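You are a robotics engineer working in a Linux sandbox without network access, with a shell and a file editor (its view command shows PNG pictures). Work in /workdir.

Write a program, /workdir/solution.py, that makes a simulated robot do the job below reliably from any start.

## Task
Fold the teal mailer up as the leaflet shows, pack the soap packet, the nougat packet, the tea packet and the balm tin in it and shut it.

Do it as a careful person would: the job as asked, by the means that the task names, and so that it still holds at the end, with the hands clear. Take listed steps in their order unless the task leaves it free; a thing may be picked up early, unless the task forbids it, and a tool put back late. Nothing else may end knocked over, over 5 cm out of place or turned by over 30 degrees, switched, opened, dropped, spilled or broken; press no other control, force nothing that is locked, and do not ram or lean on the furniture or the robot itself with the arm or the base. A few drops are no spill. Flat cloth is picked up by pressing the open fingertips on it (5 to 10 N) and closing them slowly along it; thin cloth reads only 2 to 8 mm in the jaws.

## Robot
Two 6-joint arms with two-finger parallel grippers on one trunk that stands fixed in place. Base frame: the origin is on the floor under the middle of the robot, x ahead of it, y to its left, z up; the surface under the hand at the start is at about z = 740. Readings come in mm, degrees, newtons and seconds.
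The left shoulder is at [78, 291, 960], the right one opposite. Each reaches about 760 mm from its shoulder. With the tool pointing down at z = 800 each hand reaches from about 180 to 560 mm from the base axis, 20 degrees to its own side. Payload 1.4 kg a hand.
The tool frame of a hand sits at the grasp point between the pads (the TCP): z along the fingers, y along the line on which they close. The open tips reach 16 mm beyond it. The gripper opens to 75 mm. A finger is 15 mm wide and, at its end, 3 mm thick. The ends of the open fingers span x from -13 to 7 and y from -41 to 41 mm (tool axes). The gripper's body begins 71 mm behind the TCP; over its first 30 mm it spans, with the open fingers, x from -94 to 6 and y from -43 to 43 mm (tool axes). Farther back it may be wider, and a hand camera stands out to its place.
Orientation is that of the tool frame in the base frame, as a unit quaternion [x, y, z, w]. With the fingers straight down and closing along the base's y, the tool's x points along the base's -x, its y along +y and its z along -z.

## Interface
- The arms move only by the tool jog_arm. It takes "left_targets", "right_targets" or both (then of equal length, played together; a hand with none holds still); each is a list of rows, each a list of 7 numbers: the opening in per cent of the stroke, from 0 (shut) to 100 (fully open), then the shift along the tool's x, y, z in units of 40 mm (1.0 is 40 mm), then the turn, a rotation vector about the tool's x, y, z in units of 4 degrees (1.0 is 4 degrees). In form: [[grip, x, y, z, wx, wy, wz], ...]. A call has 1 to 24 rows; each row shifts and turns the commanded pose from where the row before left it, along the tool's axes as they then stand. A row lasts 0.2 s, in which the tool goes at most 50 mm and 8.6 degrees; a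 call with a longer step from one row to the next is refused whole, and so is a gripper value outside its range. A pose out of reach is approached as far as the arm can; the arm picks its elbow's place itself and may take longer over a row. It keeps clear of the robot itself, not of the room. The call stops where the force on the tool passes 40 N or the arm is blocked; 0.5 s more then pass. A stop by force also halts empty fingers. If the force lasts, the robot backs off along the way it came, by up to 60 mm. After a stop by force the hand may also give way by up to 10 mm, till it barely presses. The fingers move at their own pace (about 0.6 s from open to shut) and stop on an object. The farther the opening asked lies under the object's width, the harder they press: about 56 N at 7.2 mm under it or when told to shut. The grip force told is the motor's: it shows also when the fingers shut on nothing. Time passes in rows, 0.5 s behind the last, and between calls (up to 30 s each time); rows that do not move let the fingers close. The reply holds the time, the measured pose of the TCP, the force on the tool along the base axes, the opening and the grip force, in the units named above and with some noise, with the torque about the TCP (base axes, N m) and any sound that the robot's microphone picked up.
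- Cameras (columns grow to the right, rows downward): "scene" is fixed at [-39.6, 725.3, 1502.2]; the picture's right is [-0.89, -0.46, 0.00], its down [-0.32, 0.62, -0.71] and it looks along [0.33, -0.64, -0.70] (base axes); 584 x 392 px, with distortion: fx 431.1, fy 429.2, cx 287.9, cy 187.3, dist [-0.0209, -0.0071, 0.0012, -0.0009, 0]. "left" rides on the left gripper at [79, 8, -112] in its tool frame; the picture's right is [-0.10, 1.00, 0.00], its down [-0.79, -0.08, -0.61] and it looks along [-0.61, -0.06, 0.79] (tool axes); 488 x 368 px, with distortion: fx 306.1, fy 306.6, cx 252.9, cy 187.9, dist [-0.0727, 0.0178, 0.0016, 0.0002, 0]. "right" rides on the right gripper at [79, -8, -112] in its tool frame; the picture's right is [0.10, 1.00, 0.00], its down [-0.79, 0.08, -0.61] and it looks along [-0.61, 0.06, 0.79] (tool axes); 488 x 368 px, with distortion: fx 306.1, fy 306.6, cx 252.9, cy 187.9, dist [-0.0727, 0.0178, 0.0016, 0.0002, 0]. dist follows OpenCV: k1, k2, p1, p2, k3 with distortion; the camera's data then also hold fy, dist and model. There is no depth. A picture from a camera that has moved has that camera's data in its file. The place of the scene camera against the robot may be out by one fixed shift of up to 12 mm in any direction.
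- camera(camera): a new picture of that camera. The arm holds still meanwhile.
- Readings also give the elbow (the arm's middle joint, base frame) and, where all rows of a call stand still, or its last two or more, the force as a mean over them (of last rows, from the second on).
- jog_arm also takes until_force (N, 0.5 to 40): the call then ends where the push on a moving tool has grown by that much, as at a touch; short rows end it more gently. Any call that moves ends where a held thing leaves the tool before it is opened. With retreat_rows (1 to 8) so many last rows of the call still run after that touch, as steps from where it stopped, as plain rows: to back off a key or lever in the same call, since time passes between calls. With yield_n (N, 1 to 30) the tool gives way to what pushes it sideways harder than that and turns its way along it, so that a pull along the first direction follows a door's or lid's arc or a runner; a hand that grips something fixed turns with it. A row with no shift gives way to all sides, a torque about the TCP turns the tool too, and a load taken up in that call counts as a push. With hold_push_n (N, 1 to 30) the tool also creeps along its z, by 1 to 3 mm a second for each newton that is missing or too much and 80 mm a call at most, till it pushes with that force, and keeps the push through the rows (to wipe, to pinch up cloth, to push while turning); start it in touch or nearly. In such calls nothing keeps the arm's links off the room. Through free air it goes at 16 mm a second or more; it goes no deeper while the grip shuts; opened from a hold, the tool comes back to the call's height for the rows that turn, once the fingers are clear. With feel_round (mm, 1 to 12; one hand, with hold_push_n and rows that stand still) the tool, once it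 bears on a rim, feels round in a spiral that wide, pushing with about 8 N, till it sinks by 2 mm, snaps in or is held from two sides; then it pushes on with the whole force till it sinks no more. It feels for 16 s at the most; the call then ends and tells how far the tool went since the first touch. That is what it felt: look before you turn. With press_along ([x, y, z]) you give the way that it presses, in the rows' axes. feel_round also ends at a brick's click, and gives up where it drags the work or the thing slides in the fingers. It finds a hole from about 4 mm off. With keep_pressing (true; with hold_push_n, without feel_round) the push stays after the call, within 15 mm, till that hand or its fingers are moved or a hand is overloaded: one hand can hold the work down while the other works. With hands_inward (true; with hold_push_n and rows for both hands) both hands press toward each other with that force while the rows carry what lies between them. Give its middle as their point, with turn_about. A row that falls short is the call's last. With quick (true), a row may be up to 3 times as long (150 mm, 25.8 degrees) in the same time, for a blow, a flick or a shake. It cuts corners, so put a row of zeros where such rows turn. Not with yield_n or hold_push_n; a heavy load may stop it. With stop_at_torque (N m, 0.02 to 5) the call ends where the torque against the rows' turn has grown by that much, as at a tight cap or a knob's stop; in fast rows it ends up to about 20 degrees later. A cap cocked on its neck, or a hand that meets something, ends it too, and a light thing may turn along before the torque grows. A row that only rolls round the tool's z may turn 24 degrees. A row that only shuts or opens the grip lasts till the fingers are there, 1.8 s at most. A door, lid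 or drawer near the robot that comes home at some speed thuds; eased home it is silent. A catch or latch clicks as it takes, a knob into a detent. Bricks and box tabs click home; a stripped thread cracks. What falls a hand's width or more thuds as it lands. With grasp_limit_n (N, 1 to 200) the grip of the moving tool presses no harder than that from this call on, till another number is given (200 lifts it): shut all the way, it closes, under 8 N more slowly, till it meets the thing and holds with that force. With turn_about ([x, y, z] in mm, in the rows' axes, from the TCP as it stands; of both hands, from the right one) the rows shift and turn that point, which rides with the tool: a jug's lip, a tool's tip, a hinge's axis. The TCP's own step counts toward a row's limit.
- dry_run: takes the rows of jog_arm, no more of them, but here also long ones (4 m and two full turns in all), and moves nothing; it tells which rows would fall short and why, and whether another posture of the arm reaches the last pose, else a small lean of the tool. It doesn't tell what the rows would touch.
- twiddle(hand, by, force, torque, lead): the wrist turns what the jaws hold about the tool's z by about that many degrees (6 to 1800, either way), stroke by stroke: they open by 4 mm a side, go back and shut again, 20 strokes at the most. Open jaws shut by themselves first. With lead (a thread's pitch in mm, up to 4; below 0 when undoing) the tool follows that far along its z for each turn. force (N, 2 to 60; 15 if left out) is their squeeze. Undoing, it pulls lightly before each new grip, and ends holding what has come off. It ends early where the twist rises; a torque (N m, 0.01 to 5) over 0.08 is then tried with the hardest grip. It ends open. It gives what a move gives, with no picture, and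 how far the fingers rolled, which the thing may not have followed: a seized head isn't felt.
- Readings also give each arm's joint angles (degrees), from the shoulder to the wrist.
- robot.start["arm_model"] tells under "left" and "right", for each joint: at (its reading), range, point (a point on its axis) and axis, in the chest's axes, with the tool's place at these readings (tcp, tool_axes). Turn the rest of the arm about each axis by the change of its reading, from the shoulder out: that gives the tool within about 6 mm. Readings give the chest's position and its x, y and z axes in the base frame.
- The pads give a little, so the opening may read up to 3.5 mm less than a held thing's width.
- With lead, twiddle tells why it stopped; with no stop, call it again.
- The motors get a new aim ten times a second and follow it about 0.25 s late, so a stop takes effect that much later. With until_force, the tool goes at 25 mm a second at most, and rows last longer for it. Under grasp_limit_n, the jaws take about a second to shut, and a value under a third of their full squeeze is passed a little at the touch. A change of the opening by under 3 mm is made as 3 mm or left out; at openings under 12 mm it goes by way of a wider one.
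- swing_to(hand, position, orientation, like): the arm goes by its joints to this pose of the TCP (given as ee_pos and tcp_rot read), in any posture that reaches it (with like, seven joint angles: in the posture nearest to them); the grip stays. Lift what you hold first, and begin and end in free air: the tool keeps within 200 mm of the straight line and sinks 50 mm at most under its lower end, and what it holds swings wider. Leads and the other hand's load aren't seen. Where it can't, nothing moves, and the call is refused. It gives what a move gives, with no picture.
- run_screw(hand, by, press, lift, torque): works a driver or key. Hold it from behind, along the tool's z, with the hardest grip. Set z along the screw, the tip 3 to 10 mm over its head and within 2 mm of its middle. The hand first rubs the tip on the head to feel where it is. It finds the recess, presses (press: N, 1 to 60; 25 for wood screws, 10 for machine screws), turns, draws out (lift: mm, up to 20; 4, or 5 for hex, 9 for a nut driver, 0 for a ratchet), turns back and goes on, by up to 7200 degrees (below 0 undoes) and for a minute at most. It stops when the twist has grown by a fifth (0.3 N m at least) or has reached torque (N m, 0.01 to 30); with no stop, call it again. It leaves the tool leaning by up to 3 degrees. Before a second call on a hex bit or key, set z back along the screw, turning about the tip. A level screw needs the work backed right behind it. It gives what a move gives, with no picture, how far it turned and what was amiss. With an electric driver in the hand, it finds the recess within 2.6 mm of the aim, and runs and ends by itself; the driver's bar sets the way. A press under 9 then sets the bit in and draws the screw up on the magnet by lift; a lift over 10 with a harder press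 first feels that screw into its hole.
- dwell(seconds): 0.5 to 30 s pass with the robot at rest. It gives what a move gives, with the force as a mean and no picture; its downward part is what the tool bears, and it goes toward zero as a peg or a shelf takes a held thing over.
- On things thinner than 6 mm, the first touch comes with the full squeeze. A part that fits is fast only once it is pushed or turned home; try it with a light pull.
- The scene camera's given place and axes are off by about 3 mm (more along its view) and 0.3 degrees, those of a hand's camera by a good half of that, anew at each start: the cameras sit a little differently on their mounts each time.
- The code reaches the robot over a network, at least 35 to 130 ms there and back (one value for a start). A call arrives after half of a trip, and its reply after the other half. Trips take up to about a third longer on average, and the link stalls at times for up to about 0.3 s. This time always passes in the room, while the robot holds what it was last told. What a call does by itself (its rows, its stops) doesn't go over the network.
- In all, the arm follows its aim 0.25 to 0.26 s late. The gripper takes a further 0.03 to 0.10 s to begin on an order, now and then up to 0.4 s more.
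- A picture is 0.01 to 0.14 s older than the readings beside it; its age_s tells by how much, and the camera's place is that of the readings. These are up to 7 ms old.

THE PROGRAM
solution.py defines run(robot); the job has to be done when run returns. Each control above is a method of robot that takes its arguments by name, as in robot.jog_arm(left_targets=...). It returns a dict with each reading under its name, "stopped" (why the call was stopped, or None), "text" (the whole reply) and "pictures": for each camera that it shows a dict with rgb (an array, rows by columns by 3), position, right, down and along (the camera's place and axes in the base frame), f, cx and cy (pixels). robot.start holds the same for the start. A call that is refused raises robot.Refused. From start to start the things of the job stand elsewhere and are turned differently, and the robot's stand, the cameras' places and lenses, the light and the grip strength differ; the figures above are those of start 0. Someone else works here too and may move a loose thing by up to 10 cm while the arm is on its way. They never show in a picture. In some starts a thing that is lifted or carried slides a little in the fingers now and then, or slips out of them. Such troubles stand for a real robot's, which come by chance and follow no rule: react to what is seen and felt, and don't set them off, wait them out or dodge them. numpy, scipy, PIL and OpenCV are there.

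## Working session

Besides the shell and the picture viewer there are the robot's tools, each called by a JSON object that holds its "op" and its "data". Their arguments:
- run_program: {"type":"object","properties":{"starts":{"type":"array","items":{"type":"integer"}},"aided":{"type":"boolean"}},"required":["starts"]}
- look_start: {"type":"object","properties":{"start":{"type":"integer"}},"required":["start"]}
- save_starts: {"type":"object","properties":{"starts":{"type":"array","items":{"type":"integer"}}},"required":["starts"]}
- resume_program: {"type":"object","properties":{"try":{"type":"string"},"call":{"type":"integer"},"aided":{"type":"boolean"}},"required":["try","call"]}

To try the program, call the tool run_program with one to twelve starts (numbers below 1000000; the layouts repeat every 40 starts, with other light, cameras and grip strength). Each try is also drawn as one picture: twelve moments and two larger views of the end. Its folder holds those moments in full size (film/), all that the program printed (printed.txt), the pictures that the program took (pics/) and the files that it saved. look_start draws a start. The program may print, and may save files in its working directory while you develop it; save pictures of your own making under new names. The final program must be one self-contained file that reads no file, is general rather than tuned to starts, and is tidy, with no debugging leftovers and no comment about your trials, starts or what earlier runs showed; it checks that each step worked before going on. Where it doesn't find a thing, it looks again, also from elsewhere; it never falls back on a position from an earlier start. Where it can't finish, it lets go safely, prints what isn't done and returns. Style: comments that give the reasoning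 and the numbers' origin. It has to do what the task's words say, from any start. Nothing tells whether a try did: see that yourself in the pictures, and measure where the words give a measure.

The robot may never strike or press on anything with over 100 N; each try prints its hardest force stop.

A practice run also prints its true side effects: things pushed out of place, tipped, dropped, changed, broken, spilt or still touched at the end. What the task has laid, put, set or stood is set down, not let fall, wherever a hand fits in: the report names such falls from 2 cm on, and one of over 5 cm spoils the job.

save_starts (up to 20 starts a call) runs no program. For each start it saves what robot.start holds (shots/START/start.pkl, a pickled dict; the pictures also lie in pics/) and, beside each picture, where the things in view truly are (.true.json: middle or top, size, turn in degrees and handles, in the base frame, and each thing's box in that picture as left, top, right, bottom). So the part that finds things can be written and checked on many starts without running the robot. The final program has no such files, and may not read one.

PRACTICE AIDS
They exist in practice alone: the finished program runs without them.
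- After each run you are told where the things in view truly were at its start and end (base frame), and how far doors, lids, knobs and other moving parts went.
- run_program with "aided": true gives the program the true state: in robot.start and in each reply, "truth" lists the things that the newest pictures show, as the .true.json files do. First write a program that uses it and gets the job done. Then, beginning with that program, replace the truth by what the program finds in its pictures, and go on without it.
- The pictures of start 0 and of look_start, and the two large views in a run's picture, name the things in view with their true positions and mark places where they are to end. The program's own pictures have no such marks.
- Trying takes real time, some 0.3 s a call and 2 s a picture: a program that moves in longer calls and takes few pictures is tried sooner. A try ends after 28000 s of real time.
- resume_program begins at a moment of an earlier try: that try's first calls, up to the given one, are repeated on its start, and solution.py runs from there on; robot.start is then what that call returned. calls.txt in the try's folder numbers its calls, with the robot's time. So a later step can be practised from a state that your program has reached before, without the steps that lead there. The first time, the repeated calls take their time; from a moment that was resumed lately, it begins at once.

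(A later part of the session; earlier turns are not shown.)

```bash
cd /workdir && cat src/h_lid.py && cat dev.py && cat solution.py
```

```text
class Closer(Builder):
    """The steps on the lid, once the tray stands."""

    @staticmethod
    def lid_pose(lid, tuck=0.0, panel="tuck"):
        return panel_poses({"back": 89.0, "lid": lid, "tuck": tuck})[panel]

    def hold_front(self, hand):
        """Hold the tray by its front wall, where neither the packed things nor the lid are in the way."""
        rig, rot = self.rig, hand_down(180, 40, 180)
        self.stand_by(hand, rot, 36)
        grasp = self.own(hand, (42, -57, 39), rot)
        rig.move(hand, shifted(grasp, self.way(hand, (30, 0, 55))), pace=30)
        rig.move(hand, grasp, pace=10)
        rig.grip(hand, 0)
        rig.play({hand: [grasp] * 4}, pushes={hand: [(0, 0, -f) for f in (4, 8, 12)]})
        note('front', rig.gap(hand), self.tip(hand))

    def let_go(self, hand):
        rig = self.rig
        rig.play({hand: [rig.aim[hand]] * 2})
        rig.grip(hand, 36)
        rig.move(hand, *(shifted(rig.aim[hand], self.way(hand, by)) for by in ((25, 0, 50), (170, -20, 110))), pace=25)

    def bend(self, hand, panel, point, rot, stages, lid=0.0):
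        """Take a flap of the lid by its faces and turn it about its crease through (lid, flap) angles.
        A push would only lean the lid over; a grip that turns puts next to no force on it."""
        rig, back = self.rig, pose((0, 0, -65))

        def place(lean, angle):
            return panel_poses({"back": 89.0, "lid": lid + lean, panel: angle})[panel]

        upright = place(-lid, 0)
        grasp = inv(upright) @ inv(self.box) @ self.own(hand, apply(upright, (*point, CARD / 2)), rot)
        first, peak, rest = ([self.box @ place(*key) @ grasp for key in np.linspace(a, b, 12)]
                             for a, b in zip(stages[:1] + stages, stages))
        rig.travel({hand: first[0] @ back}, {hand: 70})
        rig.move(hand, first[0], pace=12)
        rig.grip(hand, 0)
        note('gripped', rig.gap(hand))
        rig.move(hand, *peak, spin=4.5)
        note('bent', self.tip(hand), apply(inv(self.box) @ peak[-1], (0, 0, TIP)))
        rig.move(hand, *rest)
        rig.grip(hand, 24)
        rig.move(hand, rest[-1] @ back, pace=20)
        note('off')

    def wing(self, hand):
        """Folded nearly flat between the jaws, a wing springs back to just over a right angle."""
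        rig, rot = self.rig, hand_down(180, 70, 180)

        def go(keys, pace):
            rows, gaps = [], []
            for a, b in zip(keys, keys[1:]):
                count = int(np.ceil(np.abs(np.subtract(b, a)).max() / pace))
                for x, near, far in np.linspace(a, b, count + 1)[1:]:
                    rows.append(self.own(hand, (x, (near + far) / 2, 112), rot))
                    gaps.append(far - near)
            rig.play({hand: rows + rows[-1:] * 2}, {hand: gaps})
            note('   ', np.round(keys[-1]), self.tip(hand), rig.gap(hand))

        self.stand_by(hand, hand_down(180, 48, 180), 70)
        self.bend(hand, hand + " wing", (87.2 + 29, 114.6 + 60), hand_down(180, 48, 180), [(0, 0), (0, 110), (0, 58)])
        rig.move(hand, self.own(hand, (165, 45, 135), hand_down(180, 60, 180)), self.own(hand, (140, 56, 112), rot),
                 pace=25, opening=58)
        go([(140, 27, 85), (76, 27, 85)], 6)
        go([(76, 27, 85), (70, 28, 63), (38, 28, 61)], 5)
        go([(38, 28, 61), (38, 45, 58), (38, 55, 55)], 3)
        rig.robot.dwell(seconds=6);note('flat',rig.gap(hand),rig.reading[hand+'_grasp_force'])
        go([(38, 53, 56), (38, 42, 58), (42, 39, 59), (68, 39, 59), (85, 31, 63), (125, 31, 63)], 6)
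        rig.move(hand, self.own(hand, (170, 20, 150), hand_down(180, 55, 180)), pace=25)
        note('off')

    def tuck(self, hand):
        self.bend(hand, "tuck", (48, 224.3 + 22), hand_down(180, 70, 180), [(0, 12), (-12, 96), (0, 48)])

    def astride(self, hand, lid, tuck, gap=None, pitch=None):
        """The pose with one fingertip on the lid and one on the tuck, and the opening for it."""
        upper = apply(self.lid_pose(lid, panel="lid"), (-15, 224.3 - 22, -2))
        span = upper - apply(self.lid_pose(lid, tuck), (-15, 224.3 + 33, -1))
        gap = np.linalg.norm(span) if gap is None else gap
        pitch = np.degrees(np.arctan2(span[2], span[1])) if pitch is None else pitch
        return self.own(hand, upper, rx(pitch) @ hand_down(180, 38, 180), -gap / 2), gap

    def hold_rim(self, hand):
        """Press on a side wall's top from outside, where the lid and its wing can pass the finger."""
        rig, rot = self.rig, rolled_hand(42)
        spot = self.own(hand, (91, -8, 63), rot)
        self.stand_by(hand, rot, 0)
        rig.move(hand, self.own(hand, (115, -10, 95), rot), shifted(spot, UP * 10), pace=25)
        rig.settle(hand, shifted(spot, UP * 10), most=8)
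        self.press(hand, shifted(rig.aim[hand], UP * -10), 28)
        note('rim', self.tip(hand), rig.force(hand))

    def shut(self, hand):
        rig = self.rig
        self.hold_rim(other(hand))

        def go(keys, force, pace=8):
            for key in keys:
                target, gap = self.astride(hand, *key)
                rows = rig.steps(rig.aim[hand], [target], pace, 4)
                rig.play({hand: rows + [target]}, {hand: np.linspace(rig.opening[hand], gap, len(rows) + 1)[1:]},
                         {hand: [self.way(hand, force)]})
                note('  ', key, round(gap), (apply(inv(self.box) @ target, (0, 0, TIP)) - self.tip(hand)).round())

        behind = shifted(self.astride(hand, 0, 0, 0, 15)[0], self.way(hand, (0, 28, 0)))
        self.stand_by(hand, rx(15) @ hand_down(180, 38, 180), 0)
        rig.move(hand, shifted(behind, self.way(hand, (150, -30, 0))), shifted(behind, self.way(hand, (120, 0, 0))), behind, pace=25)
        go([(0, 0, 0, 15), (20, 0, 0, 10), (36, 0, 0, 0), (52, 0, 0, -10)], (0, -1.2, -1.2))
        go([(52, 45, 50, -12), (52, 62)], (0, -1, -2))
        for keys, force in (([(52, 78)], (0, 1, -3.5)), ([(52, 92)], (0, 2.5, -4)), ([(52, 104), (53, 114), (60, 114), (66, 112), (71, 110)], (0, 4, -4))):
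            go(keys, force)
        save('in', rig, B=self.box)
        go([(72, 0, 45, 25), (72, 0, 60, 10)], (0, 0, -2))
        self.lift_off(other(hand))
        go([(80, 0, 60, 5), (86, 0, 60, 5), (91, 0, 60, 5)], (0, 0, -8))
        note('pressed', rig.force(hand))
        self.rise(hand)
        note('done')
"""dev harness: loads src/*.py into one namespace, logs, checkpoints"""
import glob,pickle,os,time,traceback
for _f in sorted(glob.glob('/workdir/src/*.py')): exec(compile(open(_f).read(),_f,'exec'))
np.set_printoptions(precision=1,suppress=True,linewidth=200)
def log(*a,**k):
    with open('log.txt','a') as f: print(*a,file=f,**k)
SHORT={'front wall':'F','back wall':'B','lid':'lid','tuck flap':'T','left front ear':'lfe','right front ear':'rfe','left back ear':'lbe','right back ear':'rbe','left outer wall':'lo','left wall top':'lt','left inner wall':'li','right outer wall':'ro','right wall top':'rt','right inner wall':'ri','left lid wing':'lw','right lid wing':'rw'}
class Spy:
    def __init__(s,robot,n=0):
        s.robot=robot;s.Refused=robot.Refused;s.start=dict(robot.start);s.n=n;s.truth={};s.see(robot.start);s.t=0
    def see(s,r):
        s.truth={t['name']:t for t in r.get('truth',[])}
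    def __getattr__(s,name):
        def call(**kw):
            r=getattr(s.robot,name)(**kw);s.n+=1;s.see(r);s.t=r.get('time',s.t)
            if r.get('stopped'): log('   #%d stopped: %s'%(s.n,r['stopped']))
            for l in r['text'].split('\n'):
                if any(w in l for w in('short','heard')): log('   #%d'%s.n,l[:200])
            return r
        return call
    def angles(s): return {v:s.truth['teal mailer '+k]['now'] for k,v in SHORT.items() if 'teal mailer '+k in s.truth}
    def state(s,only=None):
        m=s.truth.get('teal mailer');a=s.angles()
        return ('' if only else '#%d '%s.n)+s.delta(dict(a,**(dict(x=m['centre'][0],y=m['centre'][1],yaw=m['yaw'],tilt=m['tilt']) if m else {})))
    seen={}
    def delta(s,a):
        ch={k:v for k,v in a.items() if abs(v-s.seen.get(k,0))>=1.5};s.seen.update(ch);return ' '.join(f'{k}={v:.0f}' for k,v in ch.items())
    def box(s):
        m=s.truth['teal mailer'];return pose([*m['centre'][:2],740],rz(m['yaw']))
def save(name,rig,**kw):
    d={k:v for k,v in rig.__dict__.items() if k!='robot'}
    pickle.dump(dict(rig=d,n=rig.robot.n,**kw),open(f'ck_{name}.pkl','wb'));log(f'== checkpoint {name} at call {rig.robot.n}')
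def load(robot,run,name):
    d=pickle.load(open(glob.glob(f'/workdir/runs/{run}*/ck_{name}.pkl')[0],'rb'))
    rig=Rig.__new__(Rig);rig.__dict__.update(d['rig']);rig.robot=Spy(robot,d['n']);return rig,d
def tipT(B,p,R): return B@pose(np.array(p,float)-R@[0,0,TIP],R)
def tip(rig,h,B): return apply(inv(B)@rig.where(h),[0,0,TIP])
def shot(rig,*cams):
    for c in cams or ['scene']: rig.picture(c)
def relocate(rig,h,B):
    v=rig.picture(h);f=fit_camera(v,inv(B)@v.place,(30,20,12,8,5,3,3))
    Bn=v.place@inv(f[0]);p=apply(inv(Bn)@rig.where(h),[0,0,TIP]);w=apply(Bn,[p[0],p[1],0])
    R=rz(yaw_of(Bn));return pose([*(w-R@[p[0],p[1],0])[:2],740],R)
def ptT(B,p,R,pt): return B@pose(np.array(p,float)-R@np.array(pt,float),R)
def ptat(rig,h,B,pt): return apply(inv(B)@rig.where(h),pt)
def leanof(rig,h,B):
    z=(inv(B)@rig.where(h))[:3,2];return np.degrees([np.arctan2(z[0],-z[2]),np.arctan2(z[1],-z[2])])
def segd(a0,a1,b0,b1):
    u=a1-a0;v=b1-b0;w=a0-b0
    a=(u*u).sum(-1)+1e-9;b=(u*v).sum(-1);c=(v*v).sum(-1)+1e-9;d=(u*w).sum(-1);e=(v*w).sum(-1)
    s=np.clip((b*e-c*d)/(a*c-b*b+1e-6),0,1);t=np.clip((b*s+e)/c,0,1);s=np.clip((b*t-d)/a,0,1)
    return np.linalg.norm(w+s[...,None]*u-t[...,None]*v,axis=-1)
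CAPN=['motor','back','front','cam','brk','rail','f+','f-','g+','g-','fore','wrist','w2']
def capsules(arm,q,op):
    T,P,A=arm.chain(q);s=arm.side;o=op/2
    C=np.array([[-44,0,-170,-44,0,-110,34],[-80,-28,-87,-80,28,-87,17],[-10,-28,-87,-10,28,-87,17],[85,-8,-112,85,8,-112,24],[0,0,-110,70,0,-120,14],[-44,-45,-95,-44,45,-95,14],
     [0,o+2,12,0,o+12,-60,7],[0,-o-2,12,0,-o-12,-60,7],[0,o+2,12,-80,o+12,-58,7],[0,-o-2,12,-80,-o-12,-58,7]],float)
    return np.r_[apply(T,C[:,:3]),P[2:5]],np.r_[apply(T,C[:,3:6]),P[3:6]],np.r_[C[:,6],40,50,30]
def clearance(arms,q,op=(0,0)):
    a0,a1,ra=capsules(arms[LEFT],q[0],op[0]);b0,b1,rb=capsules(arms[RIGHT],q[1],op[1])
    d=segd(a0[:,None],a1[:,None],b0[None],b1[None])-ra[:,None]-rb;i,j=np.unravel_index(d.argmin(),d.shape)
    return round(d.min()),CAPN[i],CAPN[j]
def offline(i=15):
    st=pickle.load(open(f'/workdir/shots/{i}/start.pkl','rb'));return {h:Arm(st,h) for h in HANDS}
def ik(arm,T,push=None):
    az=np.degrees(np.arctan2(T[1,3]-300*arm.side,T[0,3]-60));best=None
    for roll in (0,-80,80):
        c,q,m=arm.command_for(T,np.array([-az,30,90,60,90,roll]),push)
        if m<.5: return q
def guarded(f):
    def run(robot):
        t=time.time()
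        try: f(robot)
        except Exception: log(traceback.format_exc()[-500:])
        log('wall %.0f'%(time.time()-t))
    return run
SPY=[None]
def note(*a,end=None): log(*a,'|',SPY[0].state(end) if SPY[0] else '',end=';  ' if end else None)
_load=load
def load(robot,run,name):
    rig,d=_load(robot,run,name);SPY[0]=rig.robot;return rig,d
def fresh(robot):
    SPY[0]=Spy(robot);return Rig(SPY[0])
def truebox(spy):
    m=spy.truth['teal mailer'];B=pose([*m['centre'][:2],740],rz(m['yaw']));P=[];Q=[]
    for k,t in spy.truth.items():
        for nm,x in(('left outer wall',-98.3),('right outer wall',98.3)):
            if k.endswith(nm): P.append([x,0]);Q.append(t['pivot'][:2])
        for nm,y in(('front wall',-56.4),('back wall',56.4)):
            if k.endswith(nm): P.append([0,y]);Q.append(t['pivot'][:2])
    P=np.array(P+[[0,0]],float);Q=np.array(Q+[m['centre'][:2]])
    f=lambda x:np.r_[(P@rz(x[2])[:2,:2].T+x[:2]-Q).ravel(),x[2]-m['yaw']]
    x=least_squares(f,[*m['centre'][:2],m['yaw']]).x;return pose([x[0],x[1],740],rz(x[2]))
def cheat(F,off=(3.8,-.4,0)):
    F.rig.picture('scene');F.box=shifted(truebox(F.rig.robot),off);note('box',F.box[:2,3],round(yaw_of(F.box),1))
DEBUG=False
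import sys; sys.path.insert(0,'/workdir')
from dev import *
@guarded
def run(robot):
    rig,d=load(robot,'072','tuck');spy=rig.robot;F=Closer(rig);F.box=d['B']
    F.shut(LEFT);F.park(*HANDS);cheat(F);robot.dwell(seconds=10);cheat(F)
```

```bash
cd /workdir && cat src/c_view.py src/d_blank.py src/e_model.py src/f_fold.py
```

```text
# ----------------------------------------------------------------- pictures

class View:
    """A picture with its camera's model."""

    def __init__(self, data, name):
        self.name = name
        self.rgb = np.asarray(data["rgb"])
        axes = np.array([data["right"], data["down"], data["along"]], float).T
        self.place = pose(data["position"], Rotation.from_matrix(axes).as_matrix())
        self.focal = np.array([data["f"], data.get("fy", data["f"])], float)
        self.centre = np.array([data["cx"], data["cy"]], float)
        self.dist = np.array(data.get("dist", np.zeros(5)), float)
        r, g, b = cv2.split(cv2.GaussianBlur(self.rgb.astype(np.float32), (0, 0), 0.7))
        # Teal has much less red than green and blue, wood much more, and the grey robot
        # lies between; the 30 keeps the grain of dark pixels from counting as colour.
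        self.cool = ((g + b) / 2 - r) / (r + g + b + 30)
        self.teal = self.cool > 0.07
        self.warm = (self.cool < -0.08) & (r > 70)

    def project(self, points, place=None):
        place = self.place if place is None else place
        local = (np.asarray(points, float) - place[:3, 3]) @ place[:3, :3]
        depth = np.maximum(local[..., 2], 1e-3)
        x, y = local[..., 0] / depth, local[..., 1] / depth
        k1, k2, p1, p2, k3 = self.dist
        r2 = np.minimum(x * x + y * y, 1.5)     # beyond the picture the polynomial folds back
        radial = 1 + r2 * (k1 + r2 * (k2 + r2 * k3))
        flat = np.stack([x * radial + 2 * p1 * x * y + p2 * (r2 + 2 * x * x),
                         y * radial + p1 * (r2 + 2 * y * y) + 2 * p2 * x * y], -1)
        return np.clip(flat * self.focal + self.centre, -1e4, 1e4)

    def on_level(self, pixels, z):
        """Where the rays through these pixels meet the level plane at height z."""
        matrix = np.array([[self.focal[0], 0, self.centre[0]], [0, self.focal[1], self.centre[1]], [0, 0, 1]])
        flat = cv2.undistortPoints(np.asarray(pixels, float).reshape(-1, 1, 2), matrix, self.dist).reshape(-1, 2)
        rays = np.c_[flat, np.ones(len(flat))] @ self.place[:3, :3].T
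        return self.place[:3, 3] + rays * ((z - self.place[2, 3]) / rays[:, 2])[:, None]

    @staticmethod
    def sample(image, pixels):
        pixels = np.asarray(pixels, np.float32)
        grid = pixels.reshape(-1, pixels.shape[-2], 2)
        values = cv2.remap(image.astype(np.float32), grid[..., 0], grid[..., 1], cv2.INTER_LINEAR)
        return values.reshape(pixels.shape[:-1] + image.shape[2:])
# ------------------------------------------------------------ the flat blank
# Box frame: origin on the table under the middle of the floor panel, x along the
# long side, y toward the lid, z up. All sizes were measured on the blank, in mm.

TABLE = 740.0
CARD = 3.0
HALF_OUTLINE = [
    (0, -104.5), (7, -107.5), (10.5, -114.6), (95, -114.6), (95, -112.8), (122, -110.6), (146.5, -97.6),
    (146.5, -60), (146.5, -57.9), (156.3, -57.9), (163, -54), (218.8, -50.9), (218.8, 50.9), (163, 54),
    (156.3, 57.9), (146.5, 57.9), (146.5, 60), (146.5, 97.6), (122, 110.4), (95, 112.3), (95, 114.6), (87, 117),
    (99.5, 120.8), (112, 130), (125.5, 147.6), (135, 164.2), (135, 200.4), (87.2, 216.6), (87.2, 224.3),
    (81.9, 224.3), (81.9, 256), (78.6, 266.4), (72, 272.6), (62, 275.8), (0, 275.8)]
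OUTLINE = np.array(HALF_OUTLINE + [(-x, y) for x, y in HALF_OUTLINE[-2:0:-1]], float)


def edge_points(polygon, spacing=4.0, shortest=8.0):
    """Points along an anticlockwise polygon's sides, with their outward normals."""
    points, normals = [], []
    for a, b in zip(polygon, np.roll(polygon, -1, 0)):
        length = np.linalg.norm(b - a)
        if length >= shortest:
            count = max(1, int(length / spacing))
            points += [a + (b - a) * (i + 0.5) / count for i in range(count)]
            normals += [np.array([b[1] - a[1], a[0] - b[0]]) / length] * count
    return np.array(points), np.array(normals)


def match_outline(view, place, reach):
    """Pair the blank's outline, seen from `place` (box frame), with the teal-to-wood edges within
    `reach` pixels. Gives the model points, the pixels found and the edges' normals there."""
    flat, normal = edge_points(OUTLINE)
    # An edge that faces the camera shows the card's dark side, which ends on the table.
    facing = ((place[:2, 3] - flat) * normal).sum(1) > 0
    points = np.c_[flat, np.where(facing, 0, CARD)]
    pixels = view.project(points, place)
    along = view.project(points + np.c_[-normal[:, 1], normal[:, 0], 0 * facing], place) - pixels
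    across = np.c_[along[:, 1], -along[:, 0]] / (np.linalg.norm(along, axis=1)[:, None] + 1e-9)
    outward = view.project(points + np.c_[normal, 0 * facing], place) - pixels
    across *= np.sign((outward * across).sum(1))[:, None]
    offsets = np.arange(-reach - 3, reach + 3.1, 0.5)
    lines = pixels[:, None] + across[:, None] * offsets[None, :, None]
    teal, warm, red = (view.sample(image, lines) for image in (view.teal, view.warm, view.rgb[..., 0]))
    rise = (red[:, 7:-5] - red[:, 5:-7]).clip(0) * (teal[:, :-12] > 0.5) * (warm[:, 12:] > 0.5)
    offsets = offsets[6:-6]
    score = rise / (1 + (offsets / reach) ** 2)
    weight = rise ** 2 * (np.abs(np.arange(len(offsets)) - score.argmax(1)[:, None]) <= 3)
    found = pixels + across * ((weight * offsets).sum(1) / (weight.sum(1) + 1e-9))[:, None]
    good = score.max(1) > 3
    return points[good], found[good], across[good]


def edge_misses(view, place, matches):
    points, pixels, normals = matches
    return ((view.project(points, place) - pixels) * normals).sum(1)


def fit_camera(view, guess, reaches=(45, 45, 30, 30, 20, 12, 8, 5, 3, 3)):
    """The camera's pose over the flat blank, from its outline. An uncalibrated hand camera is
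    mostly turned (up to 6 degrees, 35 pixels), so its position is held while the search is wide."""
    place = guess
    for reach in reaches:
        matches = match_outline(view, place, reach)
        if len(matches[0]) < 30:
            return None

        def moved(x, place=place):
            return pose(place[:3, 3] + x[:3], from_rotvec(x[3:] / 3.5) @ place[:3, :3])

        def misses(x):
            trial = moved(x)
            drift = (trial[:3, 3] - guess[:3, 3]) * (0.1 if reach > 10 else 0.02)
            return np.r_[edge_misses(view, trial, matches), drift]

        place = moved(least_squares(misses, np.zeros(6), loss="cauchy", f_scale=max(0.5, reach / 8)).x)
    if np.median(np.abs(edge_misses(view, place, matches))) > 0.6:
        return None
    return place, matches


def calibrate(rig, sightings, box):
    """Fit both arms' joint offsets, the cameras' seats and the blank's pose to hand pictures of it.
    The priors are the stated errors: a degree at the shoulder, up to three at the wrist, 2 mm at a seat."""
    spread = np.tile(np.r_[0.8, 1.0, 1.5, 2.0, 2.0, 3.0, 1.2, 1.2, 2.0, 0.2, 0.2, 0.2], 2)
    notes = []
    for view, place, matches in sightings:
        # How firmly the picture fixes each way of moving the camera; edges are good to about half a
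        # pixel but err together, and the arm's play adds about 1 mm and 0.25 degrees that no model has.
        base = edge_misses(view, place, matches)
        jac = np.array([edge_misses(view, place @ pose(d[:3], from_rotvec(d[3:])), matches) - base
                        for d in np.eye(6) * 0.01]).T / 0.01
        covariance = np.linalg.inv(jac.T @ jac / 1.5 ** 2 + 1e-4 * np.eye(6))
        covariance += np.diag([1.0] * 3 + [0.2] * 3) ** 2
        arm = rig.arms[view.name]
        notes.append((view, place, np.linalg.cholesky(np.linalg.inv(covariance)).T, view.q + arm.sag(view.q),
                      inv(arm.forward(view.q)) @ view.tool @ view.seat))

    def unpack(x):
        parts = {h: (p[:6], pose(p[6:9], from_rotvec(p[9:]))) for h, p in zip(HANDS, x[:24].reshape(2, 12))}
        return parts, pose(box[:3, 3] + [x[24], x[25], 0], rz(x[26]) @ box[:3, :3])

    def misses(x):
        parts, trial = unpack(x)
        rows = [x[:24] / spread, x[24:] / (15, 15, 3)]
        for view, place, weight, q, seat in notes:
            offsets, mount = parts[view.name]
            slip = inv(trial @ place) @ rig.arms[view.name].forward(q + offsets) @ seat @ mount
            rows.append(weight @ np.r_[slip[:3, 3], rotvec(slip[:3, :3])])
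        return np.concatenate(rows)

    fit = least_squares(misses, np.zeros(27), loss="soft_l1", f_scale=2.0)
    parts, box = unpack(fit.x)
    for hand, (offsets, mount) in parts.items():
        rig.arms[hand].offsets, rig.arms[hand].mount = offsets, mount
    for hand in HANDS:
        arm = rig.arms[hand]
        rig.aim[hand] = arm.error(rig.joints(hand)) @ rig.command[hand]
    return box, np.sqrt(np.mean(fit.fun[27:] ** 2))
# ------------------------------------------------------- the jointed mailer

def mirrored(polygon):
    return [(-x, y) for x, y in polygon[::-1]]


def whole(half):
    return half + mirrored([p for p in half if p[0]])


def build_panels():
    """Each panel: its parent, a point of its crease, the direction from it to its parent,
    and its anticlockwise outline on the flat blank."""
    panels = {
        "floor": (None, (0, 0), 0, whole([(98.3, -56.4), (98.3, 56.4)])),
        "front": ("floor", (0, -56.4), 90, whole([(0, -104.5), (7, -107.5), (10.5, -114.6), (95, -114.6), (95, -56.4)])),
        "back": ("floor", (0, 56.4), -90, whole([(95, 56.4), (95, 114.6)])),
        "lid": ("back", (0, 114.6), -90, whole([(87.2, 114.6), (87.2, 224.3)])),
        "tuck": ("lid", (0, 224.3), -90,
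                 whole([(81.9, 224.3), (81.9, 256), (78.6, 266.4), (72, 272.6), (62, 275.8)]))}
    ear = [(95, 60), (146.5, 60), (146.5, 97.6), (122, 110.5), (95, 112.5)]
    right = {
        "front ear": ("front", 95, [(x, -y) for x, y in ear[::-1]]),
        "back ear": ("back", 95, ear),
        "outer": ("floor", 98.3, [(98.3, -57.9), (156.3, -57.9), (156.3, 57.9), (98.3, 57.9)]),
        "top": ("outer", 156.3, [(156.3, -57.9), (163, -54), (163, 54), (156.3, 57.9)]),
        "inner": ("top", 163, [(163, -54), (218.8, -50.9), (218.8, 50.9), (163, 54)]),
        "wing": ("lid", 87.2, [(87.2, 117), (99.5, 120.8), (112, 130), (125.5, 147.6), (135, 164.2),
                               (135, 200.4), (87.2, 216.6)])}
    for name, (parent, x, outline) in right.items():
        for side, sign in ((LEFT, -1), (RIGHT, 1)):
            panels[f"{side} {name}"] = (f"{side} {parent}" if parent in right else parent, (sign * x, 0),
                                        90 + 90 * sign, outline if sign > 0 else mirrored(outline))
    return {name: (parent, np.array([*at, CARD / 2]), inward, np.array(outline, float))
            for name, (parent, at, inward, outline) in panels.items()}


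PANELS = build_panels()


def panel_poses(angles):
    """For each panel, the motion that takes it from the flat blank to its folded place."""
    poses = {}
    for name, (parent, at, inward, _) in PANELS.items():
        rot = turn((-sind(inward), cosd(inward), 0), angles.get(name, 0.0))
        poses[name] = poses.get(parent, np.eye(4)) @ pose(at - rot @ at, rot)
    return poses
# ----------------------------------------------------------------- folding

UP = np.array([0.0, 0.0, 1.0])


def level(degrees):
    return np.array([cosd(degrees), sind(degrees), 0.0])


def other(hand):
    return RIGHT if hand == LEFT else LEFT


class Crease:
    """A point on a crease of the blank lying on the table, the direction from its flap to
    the panel that the flap folds onto, and the flap's length."""

    def __init__(self, x, y, inward, length):
        self.point, self.inward, self.length = np.array([x, y, 0.0]), inward, length

    def arc(self, radius, angle):
        """The point of the flap's underside at this radius when it is folded by `angle`."""
        across, out = level(self.inward), CARD / 2
        return (self.point + UP * out + radius * (UP * sind(angle) - across * cosd(angle))
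                - out * (UP * cosd(angle) + across * sind(angle)))

    def normal(self, angle):
        """The direction in which the flap moves at that angle."""
        return UP * cosd(angle) + level(self.inward) * sind(angle)


class Folder:
    """Hand movements on the mailer, given in its frame."""

    def __init__(self, rig):
        self.rig = rig
        self.box = np.eye(4)

    def at(self, point, rot, jaw=0.0):
        """The tool pose that puts the fingertips (or the one `jaw` mm along the tool's y) on a point."""
        return self.box @ pose(np.asarray(point, float) - rot @ (0, jaw, TIP), rot)

    def own(self, hand, point, rot, jaw=0.0):
        """The same for figures given for the right hand, mirrored across the box for the left."""
        if hand == RIGHT:
            return self.at(point, rot, jaw)
        return self.at(np.multiply(point, (-1, 1, 1)), rot * np.outer((-1, 1, 1), (1, -1, 1)), -jaw)

    def way(self, hand, direction):
        return self.box[:3, :3] @ np.multiply(direction, (1 if hand == RIGHT else -1, 1, 1))

    def tip(self, hand, jaw=0.0):
        return apply(inv(self.box) @ self.rig.where(hand), (0, jaw, TIP))

    def choose(self, hand, options, path_of):
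        """Of several ways to hold the hand, the one that keeps farthest from the joints' limits."""
        scores = [self.rig.ease(hand, path_of(option)) for option in options]
        if max(scores) < 0:
            raise Trouble(f"the {hand} arm can't reach the mailer there")
        return options[int(np.argmax(scores))]

    def park(self, *hands):
        self.rig.travel({h: pose((230, 400 * self.rig.arms[h].side, 1000), hand_down(0)) for h in hands})

    def rise(self, hand, by=70.0):
        aim = self.rig.aim[hand]
        self.rig.play({hand: [aim] + self.rig.steps(aim, [shifted(aim, UP * by)], 25)})

    def press(self, hand, target, force, jaw=0.0):
        """Come down on a pose from 12 mm above, slowly as the table is hard, and lean on it."""
        rig = self.rig
        rows = rig.steps(rig.aim[hand], [shifted(target, UP * 12)], 25)
        rows += rig.steps(rows[-1], [target], 4)
        pushes = [np.zeros(3)] * len(rows) + [(0, 0, -f, jaw) for f in np.linspace(3, force, 5)]
        rig.play({hand: rows + [target] * 6}, pushes={hand: pushes})

    def hold(self, hand, point, lean, toward, force=15.0):
        """Pin the card down with shut fingertips."""
        def target(heading):
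            return self.at((*point, CARD + 3 * sind(lean)), hand_down(heading, lean, toward))

        heading = self.choose(hand, (toward + 90, toward - 90), lambda h: [target(h)])
        self.rig.travel({hand: shifted(target(heading), UP * 80)}, {hand: 0})
        self.press(hand, target(heading), force)
        note('hold', self.tip(hand), self.rig.force(hand))

    def prise_path(self, crease, heading, pitch=0.0):
        across = level(crease.inward)
        jaw = np.sign(hand_down(heading)[:, 1] @ across) / 2
        inside = (STROKE - crease.length) * 0.55

        def rolled(angle, width):
            rot = turn(np.cross(UP, across), angle) @ hand_down(heading, pitch, heading)
            return self.at(crease.point + across * inside + UP * CARD, rot, jaw * width)

        return rolled, jaw, crease.length + inside

    def prise(self, hand, crease, roll=45.0, pitches=(0, 15)):
        """Lift a flap off the table. No fingertip gets under flat card, so one finger presses beside
        the crease while the other squeezes the flap's edge, and the hand rolls about the first."""
        rig = self.rig

        def path(option):
            rolled, _, width = self.prise_path(crease, *option)
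            return [rolled(0, STROKE), rolled(roll, width)]

        option = self.choose(hand, [(crease.inward + s, p) for s in (90, -90) for p in pitches], path)
        rolled, jaw, width = self.prise_path(crease, *option)
        flat, force = -2.5, 26.0        # the outer finger stands on the table, a card's thickness lower
        inward = self.box[:3, :3] @ level(crease.inward)
        rig.travel({hand: shifted(rolled(flat, STROKE), UP * 60)}, {hand: STROKE})
        self.press(hand, rolled(flat, STROKE), force, 0.55 * jaw * STROKE)
        # A steady squeeze would slide the pressing finger over the crease before the flap is steep
        # enough to stop it, so the jaws close to set widths, by their least step as the roll goes on.
        first = crease.length + 7
        gaps = np.r_[np.linspace(STROKE, first, 4)[1:], [first] * 3]
        rig.play({hand: [rolled(flat, g) for g in gaps]}, {hand: gaps},
                 {hand: [(*(4 * inward - force * UP), 0.6 * jaw * first)]})
        note('prise', option, 'caught', rig.gap(hand), rig.reading[hand + '_grasp_force'], self.tip(hand, -jaw * first))
        angles = np.r_[np.arange(flat, roll, 2.5), [roll] * 3]
        gaps = first - 3.1 * np.searchsorted((-5, 17, 32), angles)
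        rig.play({hand: [rolled(a, g + 5) for a, g in zip(angles, gaps)]}, {hand: gaps},
                 {hand: [(*(4 * inward - force * UP), 1.1 * jaw * width)]})
        kept = rig.reading[hand + "_grasp_force"]
        note('  kept', rig.gap(hand), gaps[-1], kept)
        rig.play({hand: [rolled(roll, width)] * 3}, {hand: width + 3},
                 {hand: [(0, 0, -f, jaw * width) for f in (force, force / 2, 0)]})
        rig.move(hand, shifted(rolled(roll * 0.8, width), UP * 25), shifted(rolled(roll / 3, width), UP * 75), pace=20)
        note('  off')
        return kept > 3

    def back_wall(self, hand, bend=142.0):
        rig, holder = self.rig, other(hand)
        back = Crease(0, 56.4, -90, 58)

        def mark(point, lean):
            return self.own(hand, point, hand_down(180, lean, -90))

        self.hold(holder, (0, -32), 54, 90, 20)
        scoop = [mark((0, 292, 64), 55), mark((0, 292, 14), 55), mark((0, 290, 4), 55), mark((0, 262, 4), 55)]
        lift = [mark((0, y, z), 57) for y, z in ((258, 30), (245, 80), (205, 125), (160, 150), (115, 140), (88, 95))]
        sweep = [(mark(back.arc(50, a), np.interp(a, (80, 120, 145), (55, 38, 30))), self.way(hand, back.normal(a)))
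                 for a in np.linspace(80, bend, 7)]
        rig.travel({hand: scoop[0]}, {hand: 0})
        rig.move(hand, scoop[1], pace=20)
        rig.move(hand, *scoop[2:], pace=5)
        note('under', self.tip(hand))
        rig.move(hand, *lift, pace=12)
        push = rig.drive(hand, sweep, 3, 8)
        rig.robot.dwell(seconds=8)
        rig.back_off(hand, [p for p, _ in sweep[-3::-2]] + [mark((0, 110, 75), 55), mark((70, 135, 205), 55)], push)
        self.rise(holder, 15)
        rig.move(holder, shifted(rig.aim[holder], self.box[:3, :3] @ (0, -90, 70)))
        note('off')
```

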